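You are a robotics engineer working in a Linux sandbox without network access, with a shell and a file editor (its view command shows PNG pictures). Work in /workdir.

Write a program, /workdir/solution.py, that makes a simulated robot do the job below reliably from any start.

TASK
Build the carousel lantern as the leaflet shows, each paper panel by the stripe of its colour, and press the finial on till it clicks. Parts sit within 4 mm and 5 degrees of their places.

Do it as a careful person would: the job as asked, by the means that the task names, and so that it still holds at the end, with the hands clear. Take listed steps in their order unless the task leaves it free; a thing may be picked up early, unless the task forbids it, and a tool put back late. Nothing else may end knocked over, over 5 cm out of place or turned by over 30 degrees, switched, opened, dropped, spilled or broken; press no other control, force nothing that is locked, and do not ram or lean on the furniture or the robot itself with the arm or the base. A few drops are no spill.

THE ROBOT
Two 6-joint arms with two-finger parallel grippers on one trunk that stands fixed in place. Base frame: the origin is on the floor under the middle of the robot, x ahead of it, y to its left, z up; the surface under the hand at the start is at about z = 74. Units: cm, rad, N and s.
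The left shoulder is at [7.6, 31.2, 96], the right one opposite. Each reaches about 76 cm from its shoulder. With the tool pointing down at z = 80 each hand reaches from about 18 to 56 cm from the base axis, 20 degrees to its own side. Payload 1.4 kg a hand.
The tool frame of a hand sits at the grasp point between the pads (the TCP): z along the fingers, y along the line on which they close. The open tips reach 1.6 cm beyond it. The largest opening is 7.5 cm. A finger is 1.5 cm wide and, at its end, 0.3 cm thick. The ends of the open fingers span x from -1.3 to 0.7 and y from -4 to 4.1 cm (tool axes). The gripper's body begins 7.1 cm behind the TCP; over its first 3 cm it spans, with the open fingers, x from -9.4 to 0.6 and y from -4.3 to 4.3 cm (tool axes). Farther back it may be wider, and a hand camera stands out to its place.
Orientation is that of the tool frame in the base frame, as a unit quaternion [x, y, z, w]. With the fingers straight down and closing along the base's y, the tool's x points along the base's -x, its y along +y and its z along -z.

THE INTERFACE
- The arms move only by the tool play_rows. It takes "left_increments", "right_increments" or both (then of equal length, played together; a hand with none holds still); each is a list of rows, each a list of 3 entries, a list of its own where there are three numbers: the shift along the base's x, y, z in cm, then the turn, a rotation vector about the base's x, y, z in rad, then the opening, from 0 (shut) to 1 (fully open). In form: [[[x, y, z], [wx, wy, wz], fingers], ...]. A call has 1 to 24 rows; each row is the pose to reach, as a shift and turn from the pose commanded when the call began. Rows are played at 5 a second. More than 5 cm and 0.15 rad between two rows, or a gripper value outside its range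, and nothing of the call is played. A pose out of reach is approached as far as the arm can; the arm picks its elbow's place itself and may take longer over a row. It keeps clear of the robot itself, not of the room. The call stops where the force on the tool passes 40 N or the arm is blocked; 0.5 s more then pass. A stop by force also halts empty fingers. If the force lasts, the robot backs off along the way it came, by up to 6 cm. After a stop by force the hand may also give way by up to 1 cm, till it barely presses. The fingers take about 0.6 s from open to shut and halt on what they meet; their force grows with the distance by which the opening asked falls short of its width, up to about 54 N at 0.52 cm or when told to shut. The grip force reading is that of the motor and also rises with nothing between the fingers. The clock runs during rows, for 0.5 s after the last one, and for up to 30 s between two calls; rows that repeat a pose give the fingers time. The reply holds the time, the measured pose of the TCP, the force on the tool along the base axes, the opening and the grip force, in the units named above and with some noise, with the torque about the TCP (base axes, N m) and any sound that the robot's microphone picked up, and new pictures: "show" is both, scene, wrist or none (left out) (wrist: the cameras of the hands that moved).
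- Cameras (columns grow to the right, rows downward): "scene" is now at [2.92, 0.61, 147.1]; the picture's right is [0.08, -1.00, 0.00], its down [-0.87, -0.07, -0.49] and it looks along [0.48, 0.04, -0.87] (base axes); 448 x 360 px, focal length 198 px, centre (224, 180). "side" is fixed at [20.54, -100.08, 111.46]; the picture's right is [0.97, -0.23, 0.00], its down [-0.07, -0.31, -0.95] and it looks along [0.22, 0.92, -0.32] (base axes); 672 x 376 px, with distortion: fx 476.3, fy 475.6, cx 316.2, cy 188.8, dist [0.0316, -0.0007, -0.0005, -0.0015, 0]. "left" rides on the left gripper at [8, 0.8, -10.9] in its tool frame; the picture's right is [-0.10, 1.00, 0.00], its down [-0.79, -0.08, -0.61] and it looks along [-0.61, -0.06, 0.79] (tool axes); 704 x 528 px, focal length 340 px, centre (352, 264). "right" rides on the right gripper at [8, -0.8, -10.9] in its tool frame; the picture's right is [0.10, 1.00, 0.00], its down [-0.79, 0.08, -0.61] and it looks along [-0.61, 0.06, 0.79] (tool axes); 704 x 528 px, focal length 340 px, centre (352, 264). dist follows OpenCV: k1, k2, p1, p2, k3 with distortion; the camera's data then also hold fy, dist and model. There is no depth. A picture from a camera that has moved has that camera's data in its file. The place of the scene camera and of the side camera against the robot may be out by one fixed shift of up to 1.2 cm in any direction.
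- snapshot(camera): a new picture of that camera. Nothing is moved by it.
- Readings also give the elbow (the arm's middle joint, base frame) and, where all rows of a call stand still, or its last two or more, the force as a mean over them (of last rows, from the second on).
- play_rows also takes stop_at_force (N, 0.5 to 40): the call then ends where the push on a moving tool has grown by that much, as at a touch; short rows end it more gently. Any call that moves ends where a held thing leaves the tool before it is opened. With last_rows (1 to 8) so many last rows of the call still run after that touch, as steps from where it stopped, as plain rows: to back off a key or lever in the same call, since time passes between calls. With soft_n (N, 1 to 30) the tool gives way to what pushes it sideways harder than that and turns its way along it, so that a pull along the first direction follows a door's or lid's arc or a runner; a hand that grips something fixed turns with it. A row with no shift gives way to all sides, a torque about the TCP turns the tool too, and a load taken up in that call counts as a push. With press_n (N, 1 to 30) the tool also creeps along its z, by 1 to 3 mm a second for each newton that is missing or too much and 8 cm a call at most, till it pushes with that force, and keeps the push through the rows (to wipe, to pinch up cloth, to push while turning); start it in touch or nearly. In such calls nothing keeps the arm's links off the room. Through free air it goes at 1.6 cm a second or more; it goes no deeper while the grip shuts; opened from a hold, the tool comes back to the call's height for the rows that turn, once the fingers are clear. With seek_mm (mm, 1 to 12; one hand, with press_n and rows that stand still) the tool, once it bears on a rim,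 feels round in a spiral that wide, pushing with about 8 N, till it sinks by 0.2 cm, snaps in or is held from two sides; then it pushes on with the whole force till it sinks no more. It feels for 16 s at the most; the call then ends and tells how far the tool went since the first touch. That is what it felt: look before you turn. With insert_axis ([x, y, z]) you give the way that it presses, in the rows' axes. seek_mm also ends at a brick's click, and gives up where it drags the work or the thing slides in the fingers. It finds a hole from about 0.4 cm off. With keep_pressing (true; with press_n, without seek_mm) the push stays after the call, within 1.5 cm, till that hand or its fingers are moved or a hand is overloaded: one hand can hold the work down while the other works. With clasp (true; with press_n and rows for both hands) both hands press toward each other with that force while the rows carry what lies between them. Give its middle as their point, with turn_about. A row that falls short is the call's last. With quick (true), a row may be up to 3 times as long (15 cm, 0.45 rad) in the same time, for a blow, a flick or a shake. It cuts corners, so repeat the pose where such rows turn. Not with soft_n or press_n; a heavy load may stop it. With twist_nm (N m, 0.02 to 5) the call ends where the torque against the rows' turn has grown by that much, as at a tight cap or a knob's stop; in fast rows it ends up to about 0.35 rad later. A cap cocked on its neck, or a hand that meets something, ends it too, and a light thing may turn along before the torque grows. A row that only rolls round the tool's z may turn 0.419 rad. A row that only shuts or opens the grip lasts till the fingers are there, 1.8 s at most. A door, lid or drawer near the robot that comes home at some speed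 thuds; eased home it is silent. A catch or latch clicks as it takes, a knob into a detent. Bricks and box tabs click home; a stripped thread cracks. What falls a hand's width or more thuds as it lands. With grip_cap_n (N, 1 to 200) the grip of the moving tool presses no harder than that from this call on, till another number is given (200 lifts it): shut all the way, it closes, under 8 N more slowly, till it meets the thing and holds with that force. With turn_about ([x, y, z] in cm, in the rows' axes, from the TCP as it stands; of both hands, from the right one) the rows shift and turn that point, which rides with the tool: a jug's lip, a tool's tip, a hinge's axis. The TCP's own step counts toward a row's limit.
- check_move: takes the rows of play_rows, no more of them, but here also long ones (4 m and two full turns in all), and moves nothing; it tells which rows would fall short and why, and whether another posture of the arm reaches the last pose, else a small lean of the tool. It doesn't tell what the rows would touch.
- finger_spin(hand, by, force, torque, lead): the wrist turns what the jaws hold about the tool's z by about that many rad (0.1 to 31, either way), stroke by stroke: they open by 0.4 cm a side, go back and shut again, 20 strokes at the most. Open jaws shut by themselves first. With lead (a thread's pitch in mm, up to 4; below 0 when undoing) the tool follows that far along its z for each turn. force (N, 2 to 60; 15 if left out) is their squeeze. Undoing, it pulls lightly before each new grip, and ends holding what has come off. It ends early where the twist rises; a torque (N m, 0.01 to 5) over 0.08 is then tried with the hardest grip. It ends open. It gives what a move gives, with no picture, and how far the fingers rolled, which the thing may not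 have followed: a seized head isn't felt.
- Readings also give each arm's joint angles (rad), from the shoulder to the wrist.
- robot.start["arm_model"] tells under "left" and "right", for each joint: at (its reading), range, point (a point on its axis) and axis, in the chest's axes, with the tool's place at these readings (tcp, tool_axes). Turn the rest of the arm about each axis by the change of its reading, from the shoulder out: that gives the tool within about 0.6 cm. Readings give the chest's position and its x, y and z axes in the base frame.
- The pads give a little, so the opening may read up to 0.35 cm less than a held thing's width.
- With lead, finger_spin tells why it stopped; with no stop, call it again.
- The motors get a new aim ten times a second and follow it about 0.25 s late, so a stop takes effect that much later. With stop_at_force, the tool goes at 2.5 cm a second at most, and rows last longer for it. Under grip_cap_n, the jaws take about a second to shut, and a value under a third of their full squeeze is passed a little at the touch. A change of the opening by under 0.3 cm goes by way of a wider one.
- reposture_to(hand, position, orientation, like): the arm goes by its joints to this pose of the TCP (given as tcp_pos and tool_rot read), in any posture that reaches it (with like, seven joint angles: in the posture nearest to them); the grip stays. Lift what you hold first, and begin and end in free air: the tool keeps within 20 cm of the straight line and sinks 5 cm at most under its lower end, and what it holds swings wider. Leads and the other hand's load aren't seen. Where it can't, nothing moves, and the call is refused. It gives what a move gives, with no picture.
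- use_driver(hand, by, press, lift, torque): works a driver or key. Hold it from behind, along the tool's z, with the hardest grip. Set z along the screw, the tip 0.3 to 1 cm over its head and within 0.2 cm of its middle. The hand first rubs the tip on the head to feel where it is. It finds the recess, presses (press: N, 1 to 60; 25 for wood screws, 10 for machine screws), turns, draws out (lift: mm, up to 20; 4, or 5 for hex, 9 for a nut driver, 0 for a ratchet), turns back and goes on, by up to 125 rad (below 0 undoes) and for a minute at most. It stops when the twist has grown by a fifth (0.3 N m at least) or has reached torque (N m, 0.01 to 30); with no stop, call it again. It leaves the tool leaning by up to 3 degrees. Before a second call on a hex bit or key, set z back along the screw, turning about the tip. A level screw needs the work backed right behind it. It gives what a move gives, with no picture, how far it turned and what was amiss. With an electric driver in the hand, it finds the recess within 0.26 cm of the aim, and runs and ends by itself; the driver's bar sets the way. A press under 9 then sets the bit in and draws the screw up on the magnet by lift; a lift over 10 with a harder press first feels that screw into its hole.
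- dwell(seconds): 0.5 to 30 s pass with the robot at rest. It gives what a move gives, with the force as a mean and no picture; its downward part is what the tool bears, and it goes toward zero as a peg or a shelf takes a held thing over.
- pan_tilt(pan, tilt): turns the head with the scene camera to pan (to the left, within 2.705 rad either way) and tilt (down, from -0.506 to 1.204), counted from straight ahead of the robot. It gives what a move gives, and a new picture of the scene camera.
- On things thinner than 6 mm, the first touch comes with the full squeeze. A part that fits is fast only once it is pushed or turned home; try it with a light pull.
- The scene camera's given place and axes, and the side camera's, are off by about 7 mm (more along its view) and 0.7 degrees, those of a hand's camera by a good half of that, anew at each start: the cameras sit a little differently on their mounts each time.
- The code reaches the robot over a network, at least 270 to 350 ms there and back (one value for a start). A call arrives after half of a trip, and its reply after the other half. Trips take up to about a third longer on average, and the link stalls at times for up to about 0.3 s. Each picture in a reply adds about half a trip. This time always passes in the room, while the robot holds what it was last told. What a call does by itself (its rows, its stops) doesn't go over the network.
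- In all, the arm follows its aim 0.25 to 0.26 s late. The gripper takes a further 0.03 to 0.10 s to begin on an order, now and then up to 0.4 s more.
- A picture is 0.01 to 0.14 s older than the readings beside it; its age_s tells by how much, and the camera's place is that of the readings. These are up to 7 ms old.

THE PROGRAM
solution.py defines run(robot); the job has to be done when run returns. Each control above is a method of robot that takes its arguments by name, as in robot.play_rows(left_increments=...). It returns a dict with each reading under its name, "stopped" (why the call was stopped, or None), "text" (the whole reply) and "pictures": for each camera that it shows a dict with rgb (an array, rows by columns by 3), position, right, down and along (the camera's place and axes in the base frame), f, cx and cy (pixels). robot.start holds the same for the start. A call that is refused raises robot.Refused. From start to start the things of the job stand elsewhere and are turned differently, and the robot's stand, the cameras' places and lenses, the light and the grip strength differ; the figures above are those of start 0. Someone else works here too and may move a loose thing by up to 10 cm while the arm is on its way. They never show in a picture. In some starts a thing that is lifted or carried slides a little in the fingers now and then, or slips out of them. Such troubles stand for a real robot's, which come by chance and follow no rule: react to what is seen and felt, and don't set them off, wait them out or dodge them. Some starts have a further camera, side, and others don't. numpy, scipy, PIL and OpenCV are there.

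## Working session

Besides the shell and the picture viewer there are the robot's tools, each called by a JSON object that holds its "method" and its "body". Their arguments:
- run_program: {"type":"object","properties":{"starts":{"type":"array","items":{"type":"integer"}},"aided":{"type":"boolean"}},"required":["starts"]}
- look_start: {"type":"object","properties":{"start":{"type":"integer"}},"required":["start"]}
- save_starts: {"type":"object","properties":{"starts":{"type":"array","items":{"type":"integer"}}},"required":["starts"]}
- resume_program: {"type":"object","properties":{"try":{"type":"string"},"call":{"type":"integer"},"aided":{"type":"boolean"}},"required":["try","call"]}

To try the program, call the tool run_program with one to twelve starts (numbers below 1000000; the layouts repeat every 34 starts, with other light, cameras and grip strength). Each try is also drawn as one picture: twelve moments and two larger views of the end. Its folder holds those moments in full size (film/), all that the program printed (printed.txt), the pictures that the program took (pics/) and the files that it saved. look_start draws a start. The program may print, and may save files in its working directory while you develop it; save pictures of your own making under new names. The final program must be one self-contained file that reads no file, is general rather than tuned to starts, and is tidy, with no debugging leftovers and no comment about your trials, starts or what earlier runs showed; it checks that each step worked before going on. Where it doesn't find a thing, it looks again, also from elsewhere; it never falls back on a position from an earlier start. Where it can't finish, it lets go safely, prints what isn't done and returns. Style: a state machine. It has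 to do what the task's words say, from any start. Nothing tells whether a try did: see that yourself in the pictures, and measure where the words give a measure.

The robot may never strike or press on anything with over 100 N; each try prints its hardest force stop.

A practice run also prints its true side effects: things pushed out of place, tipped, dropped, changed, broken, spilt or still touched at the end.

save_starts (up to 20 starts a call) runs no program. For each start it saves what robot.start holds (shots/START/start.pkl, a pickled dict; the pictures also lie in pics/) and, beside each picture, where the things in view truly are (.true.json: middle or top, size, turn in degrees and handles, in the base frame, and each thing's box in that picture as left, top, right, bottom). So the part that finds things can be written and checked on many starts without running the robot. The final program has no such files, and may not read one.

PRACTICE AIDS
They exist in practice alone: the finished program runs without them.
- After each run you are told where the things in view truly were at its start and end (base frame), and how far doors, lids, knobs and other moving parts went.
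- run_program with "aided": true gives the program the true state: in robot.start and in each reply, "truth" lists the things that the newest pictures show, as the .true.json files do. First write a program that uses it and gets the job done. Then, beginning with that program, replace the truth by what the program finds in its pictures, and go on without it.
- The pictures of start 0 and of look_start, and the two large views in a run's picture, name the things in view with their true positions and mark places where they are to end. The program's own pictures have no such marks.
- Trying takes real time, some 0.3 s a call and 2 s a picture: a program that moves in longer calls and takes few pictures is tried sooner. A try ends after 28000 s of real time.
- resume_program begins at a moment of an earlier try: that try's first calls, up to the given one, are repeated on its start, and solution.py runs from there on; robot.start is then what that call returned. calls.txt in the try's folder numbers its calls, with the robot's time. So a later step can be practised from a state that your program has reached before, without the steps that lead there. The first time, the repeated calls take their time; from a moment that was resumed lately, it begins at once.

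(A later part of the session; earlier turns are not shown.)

```bash
cd /workdir; cat src/geom.py src/kin.py src/shapes.py
```

```text
import collections
import contextlib
import enum
import itertools
import math

import cv2
import numpy as np
from scipy.spatial import cKDTree
from scipy.spatial.distance import cdist
from scipy.spatial.transform import Rotation

UP = np.array([0.0, 0.0, 1.0])
HERE = np.eye(4)
TABLE_Z = 74.0
QUARTER = math.pi / 2
DEGREE = math.pi / 180
RANDOM = np.random.default_rng(1)


# ---------------------------------------------------------------- poses

def rot(vector):
    return cv2.Rodrigues(np.asarray(vector, float))[0]


def rotvec(R):
    axis = 0.5 * np.array([R[2, 1] - R[1, 2], R[0, 2] - R[2, 0], R[1, 0] - R[0, 1]])
    sine, cosine = math.sqrt(axis @ axis), 0.5 * (R[0, 0] + R[1, 1] + R[2, 2] - 1.0)
    if cosine < -0.9:
        return Rotation.from_matrix(R).as_rotvec()
    return axis * (math.atan2(sine, cosine) / sine if sine > 1e-9 else 1.0)


def rot_x(turn):
    return rot([turn, 0.0, 0.0])


def rot_y(turn):
    return rot([0.0, turn, 0.0])


def rot_z(turn):
    return rot([0.0, 0.0, turn])


def pose(position=(0, 0, 0), turn=None):
    out = np.eye(4)
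    out[:3, 3] = position
    if turn is not None:
        out[:3, :3] = turn
    return out


def inv(T):
    return pose(-T[:3, :3].T @ T[:3, 3], T[:3, :3].T)


def apply(T, points):
    return np.asarray(points, float) @ T[:3, :3].T + T[:3, 3]


def shifted(T, shift):
    return pose(T[:3, 3] + np.asarray(shift, float), T[:3, :3])


def hat(v):
    return np.array([[0.0, -v[2], v[1]], [v[2], 0.0, -v[0]], [-v[1], v[0], 0.0]])


def sweep(turn):
    W = hat(turn)
    return np.eye(3) + W / 2 + W @ W / 6


def screw(twist):
    """The pose that a small twist (shift, turn) leads to."""
    return pose(sweep(twist[3:]) @ twist[:3], rot(twist[3:]))


def unscrew(T):
    turn = rotvec(T[:3, :3])
    return np.concatenate([np.linalg.solve(sweep(turn), T[:3, 3]), turn])


def adjoint(T):
    out = np.zeros((6, 6))
    out[:3, :3] = out[3:, 3:] = T[:3, :3]
    out[:3, 3:] = hat(T[:3, 3]) @ T[:3, :3]
    return out


def between(A, B, share):
    """The pose so far along the straight way from A to B."""
    return pose(A[:3, 3] + share * (B[:3, 3] - A[:3, 3]),
                rot(share * rotvec(B[:3, :3] @ A[:3, :3].T)) @ A[:3, :3])


def distance(A, B):
    return float(np.linalg.norm(A[:3, 3] - B[:3, 3]))


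def angle(A, B):
    return float(np.linalg.norm(rotvec(B[:3, :3] @ A[:3, :3].T)))


def unit(v):
    v = np.asarray(v, float)
    return v / max(np.linalg.norm(v), 1e-12)


def wrap(turn, period=2 * math.pi):
    return (turn + period / 2) % period - period / 2


def yaw_of(T):
    return math.atan2(T[1, 0] - T[0, 1], T[0, 0] + T[1, 1])


def tilt_of(T):
    return math.acos(min(1.0, max(-1.0, T[2, 2])))


def cheapest(options):
    """The option whose first entry, its cost, is least."""
    return min(options, key=lambda option: option[0], default=(math.inf,))


def around(point, size):
    return np.asarray(point) + size * np.array([(1, 1, 0), (1, -1, 0), (-1, 1, 0), (-1, -1, 0), (0, 0, 0)], float)


def down(yaw=0.0, pitch=0.0, roll=0.0):
    """Tool axes with the fingers down; pitch leans them away from the camera's side."""
    return rot_z(yaw) @ rot_y(-pitch) @ rot_x(roll) @ np.diag([-1.0, 1.0, -1.0])


# ---------------------------------------------------------------- arm kinematics
# Joints, alike for both arms: heading, shoulder, elbow, wrist pitch, wrist swing, roll.

HANDS = ("left", "right")
SIDE = {"left": 1.0, "right": -1.0}
UPPER_ARM, FOREARM, FOREARM_BEND = 26.4, math.hypot(24.5, 6.0), math.atan2(6.0, 24.5)
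WRIST_LINK = 7.395
TCP_FROM_WRIST = np.array([4.4, 0.0, 16.63])
JOINT_LOW = np.array([-2.5, -1.535, 0.24, -1.535, -1.535, -2.059])
JOINT_HIGH = np.array([2.5, 2.059, 3.054, 1.535, 1.535, 2.059])
FLIP = np.diag([-1.0, 1.0, -1.0])


def other(hand):
    return "left" if hand == "right" else "right"


def shoulder(hand):
    return np.array([6.0, 30.0 * SIDE[hand], 96.0])


def joints_from_reading(hand, angles):
    s = SIDE[hand]
    return np.array([-s * angles[0], angles[1], angles[3], angles[4],
                     s * (angles[5] - math.pi / 2), s * angles[6]])


def chain(hand, q):
    """The tool's pose, and a point on and the direction of each joint's axis."""
    ch, sh = math.cos(q[0]), math.sin(q[0])
    ahead, across = np.array([ch, sh, 0.0]), np.array([-sh, ch, 0.0])
    p0 = shoulder(hand)
    p1 = p0 + 2.0 * ahead
    p2 = p1 + UPPER_ARM * (math.sin(q[1]) * ahead + math.cos(q[1]) * UP)
    a = q[1] + q[2] - FOREARM_BEND
    p3 = p2 + FOREARM * (math.sin(a) * ahead + math.cos(a) * UP)
    a = q[1] + q[2] + q[3] - math.pi
    swing_axis = math.cos(a) * ahead - math.sin(a) * UP
    link = math.sin(a) * ahead + math.cos(a) * UP
    p4 = p3 - WRIST_LINK * link
    c, s = math.cos(q[4]), math.sin(q[4])
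    side, back = c * across + s * link, c * link - s * across
    c, s = math.cos(q[5]), math.sin(q[5])
    R = np.array([-c * swing_axis - s * side, c * side - s * swing_axis, -back]).T
    return (pose(p4 + R @ TCP_FROM_WRIST, R), np.array([p0, p1, p2, p3, p4, p4]),
            np.array([UP, across, across, across, swing_axis, back]))


def forward(hand, q):
    return chain(hand, q)[0]


def jacobian(hand, q):
    T, points, axes = chain(hand, q)
    return np.vstack([np.cross(axes, T[:3, 3] - points).T, axes.T])


def inverse(hand, T):
    """The elbow-up joints for a tool pose, or None beyond the arm's length."""
    R = T[:3, :3]
    w = T[:3, 3] - R @ TCP_FROM_WRIST - shoulder(hand)
    heading = math.atan2(w[1], w[0])
    ch, sh = math.cos(heading), math.sin(heading)
    M = np.array([[ch, sh, 0.0], [-sh, ch, 0.0], [0.0, 0.0, 1.0]]) @ R @ FLIP
    pitch = math.atan2(M[0, 2], M[2, 2])
    swing = -math.asin(min(1.0, max(-1.0, M[1, 2])))
    roll = math.atan2(M[1, 0], M[1, 1])
    r = math.hypot(w[0], w[1]) - 2.0 + WRIST_LINK * math.sin(pitch)
    z = w[2] + WRIST_LINK * math.cos(pitch)
    c = (r * r + z * z - UPPER_ARM ** 2 - FOREARM ** 2) / (2 * UPPER_ARM * FOREARM)
    if abs(c) >= 1.0:
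        return None
    bend = math.acos(c)
    lift = math.atan2(r, z) - math.atan2(FOREARM * math.sin(bend), UPPER_ARM + FOREARM * c)
    elbow = bend + FOREARM_BEND
    return np.array([heading, lift, elbow, wrap(pitch + math.pi - lift - elbow), swing, roll])


def joint_margin(q):
    """How far (rad) the nearest joint is from its end, or the elbow from being stretched."""
    room = np.minimum(q - JOINT_LOW, JOINT_HIGH - q)
    room[2] = min(0.5 * (q[2] - JOINT_LOW[2] - 0.15), JOINT_HIGH[2] - q[2])
    return float(room.min())


def camera_mount(hand):
    """The nominal pose of a hand's camera in its tool frame."""
    s = SIDE[hand]
    R = np.array([[-0.0975 * s, 0.9952, 0.0], [-0.7871, -0.077 * s, -0.612], [-0.6091, -0.0597 * s, 0.7908]]).T
    return pose([8.0, 0.78 * s, -10.9], Rotation.from_matrix(R).as_matrix())


# ---------------------------------------------------------------- what the things look like

# Hue and its half width (degrees), then the ranges of saturation and of brightness.
TONES = {
    "any": (0, 360, 0.0, 1.0, 0.0, 1.0),
    "lacquer": (3, 16, 0.33, 1.0, 0.10, 0.70),
    "red": (358, 13, 0.45, 1.0, 0.52, 1.0),
    "green": (132, 28, 0.33, 1.0, 0.20, 1.0),
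    "blue": (222, 18, 0.42, 1.0, 0.25, 1.0),
    "yellow": (49, 9, 0.58, 1.0, 0.55, 1.0),
    "gold": (45, 11, 0.62, 1.0, 0.18, 1.0),
    "brass": (45, 9, 0.53, 1.0, 0.4, 1.0),
    "sheen": (4, 18, 0.08, 1.0, 0.10, 0.95),
    "bamboo": (41, 14, 0.16, 0.72, 0.25, 1.0),
    "white": (0, 360, 0.0, 0.14, 0.88, 1.0),
    "paper": (0, 360, 0.0, 0.16, 0.58, 1.0),
    "slate": (150, 72, 0.0, 0.33, 0.15, 0.62),
}
TONE_NAMES = list(TONES)
TONE_TABLE = np.array(list(TONES.values()), np.float32)
EDGE_STEP, FINE_STEP = 0.22, 0.14


class Shape:
    """Solids that block and hide, edges to measure, and coloured spots to search by."""

    def __init__(self):
        self.turn = np.eye(3)
        self.solids, self.lines, self.rounds, self.spots = [], [], [], []

    def quarters(self):
        """What is added in the loop over this is repeated on all four sides."""
        for k in range(4):
            self.turn = rot_z(k * QUARTER).round()
            yield k
        self.turn = np.eye(3)

    def box(self, low, high, is_round=False):
        low, high = np.array(low, float), np.array(high, float)
        self.solids.append([*self.turn @ (low + high) / 2, *abs(self.turn @ (high - low)) / 2, is_round])

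    def drum(self, radius, bottom, top, at=(0, 0)):
        self.box((at[0] - radius, at[1] - radius, bottom), (at[0] + radius, at[1] + radius, top), True)

    def edge(self, points, tangents, inward, tone):
        columns = [np.broadcast_to(v, points.shape) @ self.turn.T for v in (points, tangents, inward)]
        marks = np.tile([TONE_NAMES.index(tone), len(self.lines)], (len(points), 1))
        self.lines.append(np.hstack(columns + [marks]))

    def line(self, a, b, inward, tone):
        a, b = np.array(a, float), np.array(b, float)
        count = max(1, min(40, int((np.linalg.norm(b - a) - 0.2) / EDGE_STEP)))
        shares = (np.arange(count)[:, None] + 1.0) / (count + 1.0)
        self.edge(a + shares * (b - a), (b - a) / (count + 1.0), np.array(inward, float), tone)

    def ring(self, radius, z, tone, at=(0, 0), inward=1.0, rise=0.0):
        count = max(10, min(72, int(2 * math.pi * radius / EDGE_STEP)))
        turns = np.arange(count) * 2 * math.pi / count
        out = np.stack([np.cos(turns), np.sin(turns), 0 * turns], 1)
        self.edge(radius * out + [*at, z], np.cross(UP, out) * 2 * math.pi * radius / count,
                  rise * UP - inward * out, tone)

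    def outline(self, corners, tone, inward=1.0):
        corners = np.array(corners, float)
        for a, b in zip(corners, np.roll(corners, -1, 0)):
            self.line(a, b, inward * unit(corners.mean(0) - (a + b) / 2), tone)

    def square(self, x0, x1, y0, y1, z, tone, inward=1.0):
        self.outline([(x0, y0, z), (x1, y0, z), (x1, y1, z), (x0, y1, z)], tone, inward)

    def block(self, low, high, tone):
        self.box(low, high)
        ends = np.array([low, high], float)
        for axis in range(3):
            for i, j in itertools.product((0, 1), repeat=2):
                a = ends[np.roll([0, i, j], axis), [0, 1, 2]]
                b = ends[np.roll([1, i, j], axis), [0, 1, 2]]
                self.line(a, b, np.sign(ends.mean(0) - (a + b) / 2), tone)

    def turned(self, profile, tone, at=(0, 0)):
        """A round piece, by the (radius, z) corners of its profile from below."""
        self.rounds.append((np.array(profile, float), TONE_NAMES.index(tone), np.array([*at, 0.0])))
        for (r0, z0), (r1, z1) in zip(profile, profile[1:]):
            if z1 > z0:
                self.drum(min(r0, r1), z0, z1, at)

    def patch(self, xs, ys, zs, tone, weight=1.0):
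        points = np.array(list(itertools.product(xs, ys, zs)), float) @ self.turn.T
        self.spots += [[*p, TONE_NAMES.index(tone), weight] for p in points]

    def halo(self, radius, z, tone, weight=1.0, count=10):
        for turn in np.arange(count) * 2 * math.pi / count:
            self.patch([radius * math.cos(turn)], [radius * math.sin(turn)], [z], tone, weight)

    def done(self):
        self.solids = np.array(self.solids, float)
        self.spots = np.array(self.spots, float).reshape(-1, 5)
        self.lines = np.vstack(self.lines) if self.lines else np.zeros((0, 11))
        return self

    def edges(self, eye):
        """Rows of point, tangent, inward, tone and edge number, with the round pieces' outlines."""
        rows = [self.lines]
        number = self.lines[-1, 10] if len(self.lines) else 0
        for profile, tone, at in self.rounds:
            for side in (-1, 1):
                number += 1
                for part in silhouette(profile, eye - at, side):
                    rows.append(np.hstack([part[:, :3] + at, part[:, 3:], np.tile([tone, number], (len(part), 1))]))
        return np.vstack(rows)


def silhouette(profile, eye, side):
    """The lines and arcs where one side of a round piece turns away from the eye: point, tangent, inward."""
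    bearing, apart = math.atan2(eye[1], eye[0]), max(math.hypot(eye[0], eye[1]), 1e-6)
    rise = np.diff(profile, axis=0)
    cosines = (profile[:-1, 0] + rise[:, 0] * (eye[2] - profile[:-1, 1]) / np.maximum(rise[:, 1], 1e-9)) / apart
    limits = np.arccos(np.clip(cosines, -1.0, 1.0))
    normals = rise[:, ::-1] * [1.0, -1.0] / np.linalg.norm(rise, axis=1)[:, None]
    for k, (radius, z) in enumerate(profile[:-1]):
        if abs(cosines[k]) < 0.95:
            out = rot_z(bearing + side * limits[k])[:, 0]
            count = max(1, int(np.linalg.norm(rise[k]) / FINE_STEP))
            step = (rise[k, 0] * out + rise[k, 1] * UP) / count
            points = radius * out + z * UP + (np.arange(count)[:, None] + 0.5) * step
            yield np.hstack([points, np.tile([*step, *-out], (count, 1))])
        count = int(abs(limits[k] - limits[k - 1]) * radius / FINE_STEP + 0.5)
        if k > 0 and count and normals[k] @ rise[k - 1] > 0:
            step = (limits[k] - limits[k - 1]) / count
            turns = bearing + side * (limits[k - 1] + (np.arange(count) + 0.5) * step)
            out = np.stack([np.cos(turns), np.sin(turns), 0 * turns], 1)
            normal = normals[k] + normals[k - 1]
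            yield np.hstack([radius * out + z * UP, np.cross(UP, out) * radius * step,
                             -normal[0] * out - normal[1] * UP])


STRIPES = ("green", "blue", "red", "yellow")      # round the base, from its +x side to the left
RACK_ORDER = ("green", "red", "blue", "yellow")
RACK_SLOTS = (-8.7, -2.9, 2.9, 8.7)
BASE_TOP = 76.8
BOARD_TOP = 74.8
BASE_HALF, BOARD_HALF, TABLE_HALF = (9.6, 9.6), (12.5, 16.5), (40.0, 60.0)
SOCKET = 7.0
WELL = 3.6
WELL_DEPTH = 0.6
POST_HEIGHT = 13.0
TENON = 2.0
SPINDLE_HEIGHT = 9.1
PANEL_HALF, PANEL_HEIGHT = 6.55, 12.8
FRAME_THICKNESS = 0.8
BAR_Y, PANEL_Y = -4.0, 8.5
SPINDLE_AT, PEG_AT, PEG_HEIGHT = (8.7, -11.5), (4.5, 10.5), 5.8


def base_shape():
    s = Shape()
    s.box((-9.6, -9.6, -2.8), (9.6, 9.6, 0))
    s.box((-10, -10, -2.8), (10, 10, -2.3))
    for k in s.quarters():
        s.line((9.59, -9.59, 0), (9.59, 9.59, 0), (-1, 0, 0), "lacquer")
        s.square(SOCKET - 0.63, SOCKET + 0.63, SOCKET - 0.63, SOCKET + 0.63, 0, "lacquer", -1)
        s.square(7.7, 9.1, -4.5, 4.5, 0.05, STRIPES[k])
        s.patch([8.4], np.linspace(-3.9, 3.9, 7), [0], STRIPES[k], 1.5)
        s.patch([8.6], [-8.6, -6, 6], [0], "lacquer", 0.7)
        s.patch([6.3], [-4, 0, 4], [0], "lacquer", 0.7)
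        s.patch([11.3], [-8, -4, 0, 4, 8], [-2.8], "lacquer", -0.5)
    for y in (-WELL, WELL):
        s.ring(1.9, 0, "lacquer", (0, y), -1)
    s.ring(0.43, 0, "lacquer", (0, 0), -1)
    return s.done()


def board_shape():
    s = Shape()
    s.block((-12.5, -16.5, -0.8), (12.5, 16.5, 0), "bamboo")
    for y in (-16.5, 16.0):
        s.block((-12.5, y, 0), (12.5, y + 0.5, 0.32), "bamboo")
    return s


def rack_shape():
    s = board_shape()
    s.block((SPINDLE_AT[0] - 1.2, SPINDLE_AT[1] - 1.2, 0), (SPINDLE_AT[0] + 1.2, SPINDLE_AT[1] + 1.2, TENON), "bamboo")
    s.patch(np.linspace(-11, 11, 6), [-15, -11, -8], [0], "bamboo", 0.5)
    s.patch([-11.5], [-3, 2, 7, 12, 15], [0], "bamboo", 0.5)
    s.patch([-14], np.linspace(-15, 15, 7), [-0.8], "bamboo", -0.5)
    s.patch(np.linspace(-11, 11, 6), [-18], [-0.8], "bamboo", -0.5)
    for x, y, side in itertools.product(RACK_SLOTS, (PANEL_Y - 4.5, PANEL_Y + 4.5), (-0.56, 0.56)):
        s.block((x + side - 0.25, y - 0.8, 0), (x + side + 0.25, y + 0.8, 2.5), "bamboo")
    return s.done()


def bar_shape():
    s = Shape()
    s.block((-10.7, -1.6, 0), (10.7, 1.6, TENON), "bamboo")
    return s.done()


def tray_shape():
    s = board_shape()
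    for y in (-11.5, -1.5):
        s.block((-9, y - 0.5, 0), (9, y + 0.5, 0.9), "bamboo")
    s.turned([(0.3, 0), (0.3, PEG_HEIGHT), (0, PEG_HEIGHT)], "bamboo", PEG_AT)
    s.patch(np.linspace(-11, 11, 6), np.linspace(-15, 15, 7), [0], "bamboo", 0.5)
    s.patch([-14, 14], np.linspace(-15, 15, 7), [-0.8], "bamboo", -0.7)
    s.patch(np.linspace(-11, 11, 6), [-18, 18], [-0.8], "bamboo", -0.7)
    return s.done()


def post_shape():
    """Grooved on its +x and -y faces; the origin is on the shoulder above the tenon."""
    s = Shape()
    s.block((-0.9, -0.9, 0), (0.9, 0.9, POST_HEIGHT), "bamboo")
    for side in (-1, 1):
        s.line((0.9, 0.25 * side, 0), (0.9, 0.25 * side, POST_HEIGHT), (0, side, 0), "bamboo")
        s.line((0.25 * side, -0.9, 0), (0.25 * side, -0.9, POST_HEIGHT), (side, 0, 0), "bamboo")
    s.block((-0.6, -0.6, -TENON), (0.6, 0.6, 0), "bamboo")
    s.turned([(0.35, POST_HEIGHT), (0.35, POST_HEIGHT + 0.85), (0.13, POST_HEIGHT + 1.3)], "bamboo")
    s.patch([0], [0], np.linspace(1, 12, 8), "bamboo")
    return s.done()


def panel_shape(colour):
    """It faces along x; the origin is in the middle of its lower edge."""
    s = Shape()
    s.block((-0.17, -PANEL_HALF, 0), (0.17, PANEL_HALF, PANEL_HEIGHT), "bamboo")
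    for x in (-0.17, 0.17):
        s.outline([(x, -5.76, 0.82), (x, 5.76, 0.82), (x, 5.76, 12.0), (x, -5.76, 12.0)], colour)
    s.patch([0], [-5.1, -3.9, 3.9, 5.1], [1.4, 2.6, 10.2, 11.4], colour)
    return s.done()


def spindle_shape():
    s = Shape()
    s.turned([(0, -TENON), (0.18, -TENON), (0.4, 0.3 - TENON), (0.4, 0), (0.8, 0), (0.8, 2.95), (0.3, 3.55), (0.3, 8.87),
              (0.17, SPINDLE_HEIGHT), (0, SPINDLE_HEIGHT)], "bamboo")
    s.patch([0], [0], np.linspace(0.5, 8.5, 8), "bamboo")
    return s.done()


def light_shape():
    s = Shape()
    s.turned([(0, 0.08), (1.78, 0.08), (1.78, 1.77)], "any")
    s.ring(1.8, 1.77, "white")
    s.halo(0.5, 1.77, "white", count=4)
    s.halo(1.2, 1.77, "white", count=8)
    s.halo(3.2, 1.0, "white", -1.0, 12)
    return s.done()


def carousel_shape():
    """The origin is where it bears on the spindle, level with the ring's upper rim."""
    s = Shape()
    s.drum(4.45, -0.5, -0.2)
    s.ring(4.7, 0, "red", rise=-1.0)
    s.ring(4.5, 0, "red", inward=-1.0)
    s.turned([(0, -0.6), (4.7, -0.6), (4.7, 0)], "red")
    s.solids.pop()
    s.turned([(0.7, 0), (0.7, 1.95), (0.47, 2.2), (0, 2.2)], "bamboo")
    for turn in np.arange(14) * math.pi / 7:
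        s.drum(0.3, -3.55, -0.6, 4.35 * rot_z(turn)[:2, 0])
    s.halo(4.6, -0.1, "red", 0.6, 16)
    s.halo(3.4, -0.2, "brass", 1.0, 13)
    s.halo(2.0, -0.2, "brass", 1.0, 7)
    s.halo(6.2, -0.2, "red", -0.3, 12)
    s.halo(6.2, -0.2, "brass", -0.8, 12)
    return s.done()


def frame_shape():
    """The origin is in the middle of its underside."""
    s, top = Shape(), FRAME_THICKNESS
    for _ in s.quarters():
        s.box((5.9, -8.4, 0), (8.4, 8.4, top))
        s.box((0, -0.9, 0), (5.9, 0.9, top))
        for z, rise in ((0, 1), (top, -1)):
            s.line((8.4, -8.4, z), (8.4, 8.4, z), (-1, 0, rise), "sheen")
            s.square(0.9, 5.9, 0.9, 5.9, z, "sheen", -1)
            s.ring(0.43, z, "sheen", (SOCKET, SOCKET), -1)
        s.patch([7.2], [-7.8, -5, -2.5, 0, 2.5, 5], [top], "sheen")
        s.patch([2.2, 4.2], [0], [top], "sheen")
        s.patch([2.6, 4.2], [2.6, 4.2], [top], "sheen", -0.7)
        s.patch([10], [-7, -2.5, 2.5, 7], [0.4], "sheen", -0.7)
    s.turned([(0.39, top), (0.39, top + 0.85), (0.29, top + 1.0), (0, top + 1.0)], "bamboo")
    return s.done()


def finial_shape():
    s = Shape()
    s.turned([(0, 0), (1.0, 0), (1.0, 1.1), (1.36, 1.6), (1.4, 2.05), (1.34, 2.45), (0.19, 4.0), (0, 4.0)], "gold")
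    s.halo(0.7, 2.2, "gold", count=6)
    s.patch([0], [0], [0.6, 1.4, 3.2], "gold")
    s.halo(3.0, 1.6, "gold", -0.7, 12)
    return s.done()


def table_shape():
    """The table, by the middle of its top, with the wall and the shelf at its left end."""
    s = Shape()
    s.box((-40, -60, -10), (40, 60, 0))
    s.box((-33, 60.5, -10), (60, 70, 80))
    s.box((2, 46, 21), (60, 61, 70))
    for side in (-1, 1):
        s.line((40 * side, -54, 0), (40 * side, 54, 0), (-side, 0, 0), "slate")
        s.line((-34, 60 * side, 0), (34, 60 * side, 0), (0, -side, 0), "slate")
        for inset, weight in ((2.0, 1.0), (-2.0, -1.0)):
            s.patch([side * (40 - inset)], np.linspace(-54, 54, 15), [0], "slate", weight)
            s.patch(np.linspace(-34, 34, 15), [side * (60 - inset)], [0], "slate", weight)
    return s.done()


def leaflet_shape():
    """The sheet on its stand, by the middle of its lower edge; its z runs up the sheet."""
    s = Shape()
    s.box((0, -21, 0), (1, 21, 31))
    s.outline([(0, -21, 0), (0, 21, 0), (0, 21, 31), (0, -21, 31)], "paper")
    for inset, weight in ((1.0, 1.0), (-1.5, -1.0)):
        s.patch([0], np.linspace(-19, 19, 12), [inset, 31 - inset], "paper", weight)
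        s.patch([0], [inset - 21, 21 - inset], np.linspace(2, 29, 9), "paper", weight)
    return s.done()


def trunk_shape():
    """The robot's trunk, and the level in front of it that the hands stay above."""
    s = Shape()
    s.box((17, -110, 60), (110, 110, TABLE_Z - 0.2))
    s.box((-10, -47, 79.2), (16.9, 47, 87.4))
    s.box((-3, -3, 86), (3, 3, 135))
    for y in (-30, 30):
        s.drum(4.5, 86, 100, (6, y))
    return s.done()
```

```bash
cd /workdir; cat src/world.py
```

```text
# ---------------------------------------------------------------- the estimate of where everything is

STATE_SIZE = 200


class Body:
    """A thing with an uncertain pose, which rides with its parent."""

    def __init__(self, world, name, shape=None):
        self.world, self.name, self.shape = world, name, shape
        self.parent, self.local = None, None
        self.is_snug = False      # it sits so firmly in its parent that the two are measured as one
        self.slots = world.reserve(self, 6)

    def pose(self):
        return self.local if self.parent is None else self.parent.pose() @ self.local

    def jacobian(self):
        J = np.zeros((6, STATE_SIZE)) if self.parent is None else self.parent.jacobian()
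        J[:, self.slots] += adjoint(self.pose())
        return J

    def correct(self, step):
        if self.local is not None:
            self.local = self.local @ screw(step[self.slots])

    def is_known(self):
        return self.local is not None and (not isinstance(self.parent, Body) or self.parent.is_known())

    def rides_on(self, node):
        return self is node or self.parent is node or (isinstance(self.parent, Body) and self.parent.rides_on(node))

    def family(self):
        """The body and all that rides on it, each with its pose in the body's frame."""
        riders = [n for n in self.world.nodes if isinstance(n, Body) and n.parent is self and n.local is not None]
        return [(self, HERE)] + [(b, rider.local @ T) for rider in riders for b, T in rider.family()]

    def spread(self, sigma, about=None):
        """The covariance, in the body's axes, of shifts and turns along the axes of a pose, or its own."""
        A = np.eye(6) if about is None else adjoint(inv(self.pose()) @ about)
        return (A * np.square(sigma)) @ A.T


class World:
    """One Kalman filter over the errors of both arms, their cameras and all things."""

    def __init__(self):
        self.covariance = np.zeros((STATE_SIZE, STATE_SIZE))
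        self.nodes, self.arms, self.used = [], [], 0

    def reserve(self, node, size):
        self.nodes.append(node)
        self.used += size
        return slice(self.used - size, self.used)

    def things(self):
        return [n for n in self.nodes if isinstance(n, Body) and n.shape is not None and n.is_known()]

    def put(self, body, local, sigma, parent=None, about=None):
        body.parent, body.local, body.is_snug = parent, local, False
        self.covariance[body.slots, :] = 0.0
        self.covariance[:, body.slots] = 0.0
        self.loosen(body, sigma, about)

    def loosen(self, body, sigma, about=None):
        self.covariance[body.slots, body.slots] += body.spread(sigma, about)

    def attach(self, body, parent):
        """From now on the body rides with this parent; where it is stays as known."""
        F = np.eye(STATE_SIZE)
        F[body.slots] = self.sensitivity(parent, body)
        body.local = body.pose() if parent is None else inv(parent.pose()) @ body.pose()
        body.parent, body.is_snug = parent, False
        self.covariance = F @ self.covariance @ F.T

    @staticmethod
    def sensitivity(seen_from, body):
        J = body.jacobian() if seen_from is None else body.jacobian() - seen_from.jacobian()
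        return adjoint(inv(body.pose())) @ J

    def doubt(self, seen_from, body):
        """The covariance of a body's pose against another node, in the body's axes."""
        H = self.sensitivity(seen_from, body)
        return H @ self.covariance @ H.T + np.diag([1e-6] * 3 + [1e-9] * 3)

    def measure(self, seen_from, body, seen, information, pull):
        """Takes in that the body was seen near the pose `seen`, with this information about it."""
        total = np.zeros(STATE_SIZE)
        for _ in range(3):
            H = self.sensitivity(seen_from, body)
            here = body.pose() if seen_from is None else inv(seen_from.pose()) @ body.pose()
            PH = self.covariance @ H.T
            gain = PH @ np.linalg.inv(np.eye(6) + information @ H @ PH)
            step = gain @ (pull + information @ (unscrew(inv(here) @ seen) + H @ total)) - total
            for node in self.nodes:
                node.correct(step)
            total += step
        self.covariance -= gain @ information @ PH.T
        self.covariance = (self.covariance + self.covariance.T) / 2


class Solids:
    """The boxes and drums of some bodies, ready for tests of distance and of sight."""

    def __init__(self, placed):
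        rows = [np.zeros((0, 16))]
        for shape, T in placed:
            back = inv(T)
            turn = np.tile(back[:3, :3].ravel(), (len(shape.solids), 1))
            rows.append(np.hstack([turn, back[:3, 3] - shape.solids[:, :3], shape.solids[:, 3:]]))
        rows = np.vstack(rows)
        self.turn, self.offset = rows[:, :9].reshape(-1, 3, 3), rows[:, 9:12, None]
        self.half, self.is_round = rows[:, 12:15, None], rows[:, 15] > 0

    def gap(self, balls):
        """The least room between these solids and some balls (x, y, z, radius)."""
        if len(self.half) == 0 or len(balls) == 0:
            return 99.0
        p = np.abs(self.turn @ balls[:, :3].T + self.offset)
        p[self.is_round, 0] = np.hypot(p[self.is_round, 0], p[self.is_round, 1])
        p[self.is_round, 1] = 0.0
        p -= self.half
        outside = np.sqrt(np.square(np.maximum(p, 0.0)).sum(1))
        return float((outside + np.minimum(p.max(1), 0.0) - balls[:, 3]).min())

    def hide(self, points, eye, grow):
        p = self.turn @ points.T + self.offset
        d = self.turn @ (eye - points).T + 1e-9
        half = np.maximum(self.half + grow, 1e-3)
        near, far = (-half * np.sign(d) - p) / d, (half * np.sign(d) - p) / d
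        p, d = p[self.is_round, :2], d[self.is_round, :2]
        a, b = (d * d).sum(1), (p * d).sum(1)
        root = b * b - a * ((p * p).sum(1) - half[self.is_round, 0] ** 2)
        root = np.sign(root) * np.sqrt(np.abs(root))
        near[self.is_round, 0], far[self.is_round, 0] = (-b - root) / a, (root - b) / a
        near, far = near.max(1), far.min(1)
        return ((near < far) & (far > 0.0) & (near < 1.0)).any(0)


def balls_hide(balls, points, eye, grow):
    rays = points - eye
    length = np.linalg.norm(rays, axis=1)
    centres = balls[:, :3] - eye
    along = np.clip(centres @ (rays / length[:, None]).T, 0.0, None)
    reach = np.minimum(along, length)
    apart = np.square(centres).sum(1)[:, None] - 2 * along * reach + reach * reach
    return (apart < np.square(balls[:, 3:] + grow)).any(0)
```

```bash
cd /workdir; cat src/vision.py
```

```text
# ---------------------------------------------------------------- pictures

def tone_match(hsv, tone):
    """How well (0 to 1) colours fit tones, given as rows of TONE_TABLE."""
    off = np.abs((hsv[..., 0] - tone[..., 0] + 180.0) % 360.0 - 180.0)
    fit = np.minimum((tone[..., 1] - off) / 6.0,
                     np.minimum(hsv[..., 1] - tone[..., 2], hsv[..., 2] - tone[..., 4]) / 0.1)
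    fit = np.minimum(fit, np.minimum(tone[..., 3] - hsv[..., 1], tone[..., 5] - hsv[..., 2]) / 0.1)
    return np.clip(fit + 0.5, 0.0, 1.0)


def open_ended(table):
    table = table.copy()
    table[:, [2, 4]] -= table[:, [2, 4]] <= 0.0
    table[:, [3, 5]] += table[:, [3, 5]] >= 1.0
    return table


TONE_LIMITS = open_ended(TONE_TABLE)
LEAST_OUTLINE, SEARCH_REACH = 45.0, 40.0      # pixels
SURPRISE = 25.0                               # the misfit beyond which a thing counts as moved
FAIR_FIT, GOOD_FIT = 0.4, 0.62                # shares of an outline that lie on edges of the picture


def sample(image, uv, border=0.0):
    uv = uv.astype(np.float32)
    return cv2.remap(image, uv[..., 0], uv[..., 1], cv2.INTER_LINEAR, borderValue=border)


def camera_pose(data):
    axes = np.array([data["right"], data["down"], data["along"]], float).T
    return pose(data["position"], Rotation.from_matrix(axes).as_matrix())


class Picture:
    """A picture, and the finding and measuring of things in it."""

    def __init__(self, world, camera, data, grey_part):
        self.world, self.camera = world, camera
        self.focal, self.centre = data["f"], np.array([data["cx"] - 0.5, data["cy"] - 0.5])
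        rgb = np.asarray(data["rgb"], np.float32) / 255.0
        self.size = np.array(rgb.shape[1::-1])
        grey = self.project(apply(inv(camera.pose()), grey_part))
        cast = np.median(sample(rgb, np.clip(grey, 1, self.size - 2)[None])[0], 0) + 0.02
        burnt = np.clip((rgb.min(2, keepdims=True) - 0.85) / 0.1, 0.0, 1.0)
        self.rgb = rgb * (burnt + (1 - burnt) * np.clip(cast[1] / cast, 0.87, 1.15) ** 0.8).astype(np.float32)
        self.hsv = cv2.cvtColor(self.rgb, cv2.COLOR_RGB2HSV)
        self.maps = {}

    def project(self, points):
        return points[..., :2] / np.maximum(points[..., 2:], 0.5) * self.focal + self.centre

    def inside(self, uv, border=4):
        return ((uv > border) & (uv < self.size - 1 - border)).all(-1)

    def tone_map(self, tone, blur):
        key = (tone, round(blur, 1))
        if key not in self.maps:
            if (tone, 0) not in self.maps:
                self.maps[tone, 0] = tone_match(self.hsv, TONE_LIMITS[tone])
            self.maps[key] = cv2.GaussianBlur(self.maps[tone, 0], (0, 0), max(blur, 0.3))
        return self.maps[key]

    def hidden(self, points, body):
        """Which of these points the arms hide, or things other than this body and its riders."""
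        eye = self.camera.pose()[:3, 3]
        others = Solids([(b.shape, b.pose()) for b in self.world.things() if not b.rides_on(body)])
        balls = np.vstack([arm.balls() for arm in self.world.arms])
        balls = balls[np.linalg.norm(balls[:, :3] - eye, axis=1) > balls[:, 3] + 2.5]
        return others.hide(points, eye, 0.04) | balls_hide(balls, points, eye, 0.15)

    def frames(self, points):
        seen = apply(inv(self.camera.pose()), points)
        return self.inside(self.project(seen), 10) & (seen[:, 2] > 6.0)

    # ---- the search by colour

    def colour_score(self, spots, poses, blur):
        """For many poses of a body in the camera's frame: how well its spots' colours fit (up to 1)."""
        score = np.zeros(len(poses))
        for k in range(0, len(poses), 10000):
            some = poses[k:k + 10000].astype(np.float32)
            uv = self.project(spots[:, :3].astype(np.float32) @ some[:, :3, :3].transpose(0, 2, 1) + some[:, None, :3, 3])
            for tone in np.unique(spots[:, 3]).astype(int):
                alike = spots[:, 3] == tone
                score[k:k + 10000] += sample(self.tone_map(tone, blur), uv[:, alike], 0.1) @ spots[alike, 4]
        return score / np.maximum(spots[:, 4], 0.0).sum()

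    def likeliest(self, body, poses, step, count=4):
        """The few poses, some steps apart, at which the colours fit best and the body would be in sight."""
        seen, spots = inv(self.camera.pose()) @ poses, spots_of(body)
        framed = self.inside(self.project(seen[:, :3, 3])) & (seen[:, 2, 3] > 6.0)
        poses, seen, found = poses[framed], seen[framed], []
        if len(poses):
            score = self.colour_score(spots, seen, min(0.3 * step * self.focal / np.median(seen[:, 2, 3]), 5.0))
            while len(found) < count and score.max() > 0.25:
                T, best = poses[score.argmax()], float(score.max())
                score[np.linalg.norm(poses[:, :3, 3] - T[:3, 3], axis=1) < 2.0 + step] = 0.0
                if self.hidden(apply(T, spots[spots[:, 4] > 0, :3]), body).mean() < 0.7:
                    found.append((best, T))
        return found

    def colour_fit(self, spots, seen, doubt):
        """The best fit by colour near a pose in the camera's frame, and its score."""
        root = np.linalg.cholesky(doubt)
        g = np.eye(3)[:2] @ seen[:3, :3] * self.focal / max(seen[2, 3], 5.0)
        rows = np.vstack([np.hstack([np.tile(v, (len(spots), 1)), np.cross(spots[:, :3], v)]) for v in g]) @ root
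        spread = rows.T @ rows / len(rows)
        width = max(math.sqrt(np.trace(spread)) / 2, 1.0)
        tries = RANDOM.normal(size=(1500, 6)) * 1.3
        while True:
            twists = tries @ root.T
            poses = np.tile(np.eye(4), (len(tries), 1, 1))
            poses[:, :3, :3] = Rotation.from_rotvec(twists[:, 3:]).as_matrix()
            poses[:, :3, 3] = twists[:, :3] + np.cross(twists[:, 3:], twists[:, :3]) / 2
            poses = seen @ poses
            score = self.colour_score(spots, poses, min(width / 2, 6.0) if width > 1.0 else 0.5)
            order = np.argsort(0.004 * np.square(tries).sum(1) - score)
            if width <= 1.0:
                return poses[order[0]], float(score[order[0]])
            width /= 1.4
            jitter = np.linalg.cholesky(np.linalg.inv(4 * np.eye(6) + 3 * spread / width ** 2))
            tries = np.repeat(tries[order[:25]], 24, 0) + RANDOM.normal(size=(600, 6)) @ jitter.T

    # ---- the measuring by edges

    def outline(self, body, seen):
        """The edge points of a body and its snug riders that are in sight when it has this pose in the camera's frame."""
        eye, family, edges = inv(seen)[:3, 3], body.family(), []
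        for k, (member, T) in enumerate(family):
            if member is body or member.is_snug:
                own = member.shape.edges(apply(inv(T), eye))
                edges.append(np.hstack([apply(T, own[:, :3]), own[:, 3:6] @ T[:3, :3].T, own[:, 6:9] @ T[:3, :3].T,
                                        own[:, 9:] + [0, 300 * k]]))
        edges = np.vstack(edges)
        points = apply(seen, edges[:, :3])
        edges = edges[self.inside(self.project(points)) & (points[:, 2] > 3.0)]
        edges = edges[~Solids([(member.shape, T) for member, T in family]).hide(edges[:, :3], eye, -0.015)]
        return Outline(self, edges[~self.hidden(apply(self.camera.pose() @ seen, edges[:, :3]), body)], seen)

    def fit(self, body, prior, doubt):
        """The body's pose in the camera's frame by its edges, with the outline there; None if it is out of sight."""
        seen, search = prior, doubt
        outline = self.outline(body, seen)
        if outline.length() < LEAST_OUTLINE:
            return None
        if outline.spread(search) > SEARCH_REACH / 3:
            spots = spots_of(body)
            spots = spots[~self.hidden(apply(self.camera.pose() @ prior, spots[:, :3]), body)]
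            if np.maximum(spots[:, 4], 0.0).sum() > 3.0:
                seen = self.colour_fit(spots, seen, doubt)[0]
                search = np.linalg.inv(np.linalg.inv(doubt) + outline.stiffness() / 3.0 ** 2)
                outline = self.outline(body, seen)
        for _ in range(2):
            if outline.length() >= LEAST_OUTLINE and outline.spread(search) > 1.0:
                seen = seen @ screw(outline.best_shift(search, SEARCH_REACH))
                search = np.linalg.inv(np.linalg.inv(search) + outline.stiffness() / 1.0 ** 2)
                outline = self.outline(body, seen)
        if outline.length() < LEAST_OUTLINE:
            return None
        firmness = np.linalg.inv(doubt)
        for width in (1.6, 1.2, 0.9, 0.7):
            information, pull, _ = outline.match(width)
            seen = seen @ screw(np.linalg.solve(information + firmness, pull + firmness @ unscrew(inv(seen) @ prior)))
            outline = Outline(self, outline.edges, seen)
        return seen, outline

    def locate(self, body):
        """Measures a body where it is thought to be, give or take its leeway, and updates the world with it.

        Gives True if it is there, False if it is not, and None where too little of it is in sight.
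        """
        near, far = body.leeway()
        sighting = Sighting(self, body, near)
        if sighting.seen is None:
            return None
        if sighting.found < GOOD_FIT or sighting.has_moved:
            wider = Sighting(self, body, near + far)
            if wider.found > max(GOOD_FIT, sighting.found + 0.08) and wider.length > 0.6 * sighting.length:
                sighting = wider
        self.last = (sighting.found, sighting.surprise, sighting.length)  #D
        if sighting.has_moved and sighting.length < 2 * LEAST_OUTLINE:
            return None
        if sighting.found < (GOOD_FIT if sighting.has_moved else FAIR_FIT):
            return False
        sighting.take_in(sighting.has_moved)
        return True


def spots_of(body):
    """The coloured spots of a body and its riders."""
    return np.vstack([np.hstack([apply(T, member.shape.spots[:, :3]), member.shape.spots[:, 3:]])
                      for member, T in body.family()])


class Sighting:
    """What a picture tells of a body that may have moved by so much (a covariance) since it was last seen."""

    def __init__(self, picture, body, leeway):
        self.picture, self.body, self.leeway = picture, body, leeway
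        self.seen, self.found = None, 0.0
        prior = inv(picture.camera.pose()) @ body.pose()
        doubt = body.world.doubt(picture.camera, body)
        fit = picture.fit(body, prior, doubt + leeway)
        if fit is not None:
            self.seen, outline = fit
            self.information, self.pull, self.found = outline.match(0.7)
            told = self.information @ unscrew(inv(prior) @ self.seen) + self.pull
            self.jump = (np.linalg.solve(self.information + np.linalg.inv(doubt + leeway), told)
                         - np.linalg.solve(self.information + np.linalg.inv(doubt), told))
            self.has_moved, self.length = told @ self.jump > SURPRISE, outline.length()
            self.surprise = told @ self.jump  #D

    def colour(self):
        """How well the colours fit where the outline was found."""
        spots = spots_of(self.body)
        points = apply(self.picture.camera.pose() @ self.seen, spots[:, :3])
        spots = spots[self.picture.frames(points) & ~self.picture.hidden(points, self.body)]
        return float(self.picture.colour_score(spots, self.seen[None], 0.5)[0]) if (spots[:, 4] > 0).any() else 0.0

    def take_in(self, has_moved):
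        world, slots = self.body.world, self.body.slots
        if has_moved:
            world.covariance[slots, slots] += self.leeway
        world.measure(self.picture.camera, self.body, self.seen, self.information, self.pull)


class Outline:
    """Edge points as a picture shows them, and how they would move with the body."""

    def __init__(self, picture, edges, seen):
        self.picture, self.edges = picture, edges
        R, points = seen[:3, :3], apply(seen, edges[:, :3])
        self.uv = picture.project(points)
        along = (picture.project(points + 0.01 * edges[:, 3:6] @ R.T) - self.uv) * 100.0
        self.step = np.linalg.norm(along, axis=1) + 1e-9
        self.along = along / self.step[:, None]
        self.normal = self.along[:, ::-1] * [-1.0, 1.0]
        inward = picture.project(points + 0.01 * edges[:, 6:9] @ R.T) - self.uv
        self.normal *= np.where((inward * self.normal).sum(1) < 0.0, -1.0, 1.0)[:, None]
        tilt = -(self.normal * points[:, :2]).sum(1) / points[:, 2]
        g = np.column_stack([self.normal, tilt]) @ R * (picture.focal / points[:, 2:])
        self.rows = np.hstack([g, np.cross(edges[:, :3], g)])
        self.number = np.unique(edges[:, 10], return_inverse=True)[1]
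        self.weight = np.minimum(self.step, 5.0) / np.maximum(self.crowd(), 1.0) ** 3

    def crowd(self):
        """More than 1 for points that lie too near to another edge to be told from it."""
        crowd = np.ones(len(self.uv))
        if len(self.uv):
            i, j = cKDTree(self.uv).query_pairs(5.0, output_type="ndarray").T
            close = ((self.number[i] != self.number[j]) & (np.abs((self.along[i] * self.along[j]).sum(1)) > 0.9)
                     & (np.abs(((self.uv[i] - self.uv[j]) * self.normal[i]).sum(1)) < 2.2))
            crowd[i[close]] = crowd[j[close]] = 2.0
        return crowd

    def length(self):
        return float(self.weight.sum())

    def stiffness(self):
        return (self.rows.T * self.weight) @ self.rows / self.length()

    def spread(self, doubt):
        return math.sqrt(np.percentile(((self.rows @ doubt) * self.rows).sum(1), 90))

    def profiles(self, reach, step, some=slice(None)):
        """Across each edge point: offsets, the contrast there, and how much it looks like this edge."""
        pad = int(round(2.0 / step))
        count = int(math.ceil(reach / step))
        offsets = np.arange(-count - pad, count + pad + 1) * step
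        uv = self.uv[some, None] + offsets[:, None] * self.normal[some, None]
        colours = sum(sample(self.picture.rgb, uv + shift * self.along[some, None]) for shift in (-1.2, 0, 1.2)) / 3
        rise = colours[:, pad + 1:len(offsets) - pad + 1] - colours[:, pad - 1:-pad - 1]
        contrast = np.linalg.norm(rise, axis=2) / (2 * step) * self.picture.inside(uv[:, pad:-pad], 1)
        tone = tone_match(cv2.cvtColor(colours[:, 2 * pad:], cv2.COLOR_RGB2HSV),
                          TONE_LIMITS[self.edges[some, 9].astype(int), None])
        peak = contrast >= cv2.dilate(contrast, np.ones((1, 3), np.uint8))
        self.blind = (colours.min((1, 2)) > 0.85) | (colours.max((1, 2)) < 0.07)
        return offsets[pad:-pad], contrast, peak * contrast / (contrast + 0.03) * (0.3 + 0.7 * tone)

    def best_shift(self, doubt, reach):
        """The twist within this doubt that lays the outline best on the picture's edges."""
        some = np.unique(np.searchsorted(np.cumsum(self.weight), (np.arange(220) + 0.5) * self.length() / 220))
        root = np.linalg.cholesky(doubt)
        rows = self.rows[some] @ root
        width = min(self.spread(doubt), reach / 3)
        offsets, _, likeness = self.profiles(3.5 * width + 2.0, 1.0, some)
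        likeness = np.square(likeness).astype(np.float32)
        spread = rows.T @ rows / len(rows)
        tries = np.vstack([np.zeros(6), RANDOM.normal(size=(2500, 6)) * 1.2])
        width = max(width / 2.5, 0.8)
        while True:
            span = int(2 * width) + 1
            padded = np.pad(likeness, ((0, 0), (span, span)))
            table = np.max([padded[:, k:k + len(offsets)] * math.exp(-0.5 * ((k - span) / width) ** 2)
                            for k in range(2 * span + 1)], 0)
            at = np.clip(np.rint(tries @ rows.T - offsets[0]).astype(int), 0, len(offsets) - 1)
            score = table[np.arange(len(rows)), at].mean(1) - 0.004 * np.square(tries).sum(1)
            best = tries[np.argsort(-score)[:30]]
            if width <= 0.6:
                return root @ best[0]
            width /= 1.35
            jitter = np.linalg.cholesky(np.linalg.inv(4 * np.eye(6) + 2 * spread / width ** 2))
            tries = np.vstack([best, np.repeat(best, 25, 0) + RANDOM.normal(size=(750, 6)) @ jitter.T])

    def match(self, width):
        """What the nearest edges in the picture tell of the pose, and the share of points that have one."""
        offsets, contrast, likeness = self.profiles(2.5 * width + 0.5, 0.5)
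        at = (likeness * np.exp(-0.5 * (offsets / (1.5 * width)) ** 2))[:, 1:-1].argmax(1) + 1
        k = np.arange(len(at))
        a, b, c = contrast[k, at - 1], contrast[k, at], contrast[k, at + 1]
        self.miss = offsets[at] + np.clip(0.25 * (a - c) / np.minimum(a - 2 * b + c, -1e-6), -0.3, 0.3)
        self.sure = np.clip((likeness[k, at] - 0.1) / 0.3, 0.0, 1.0)
        weight = self.weight * self.sure / (1 + (self.miss / (0.6 * width)) ** 2) ** 2 / (4.0 * 0.35 ** 2)
        rows = np.column_stack([self.rows, self.miss])
        shared = np.zeros((self.number.max() + 1, 7))
        np.add.at(shared, self.number, rows * weight[:, None])
        total = (rows.T * weight) @ rows - (shared.T / (np.bincount(self.number, weight) + 1 / 0.25 ** 2)) @ shared
        hits = self.sure * (np.abs(self.miss) < 0.9)
        found = float(self.weight @ hits / (self.weight @ (1 - 0.7 * self.blind * (1 - hits))))
        return total[:6, :6], total[:6, 6], found
```

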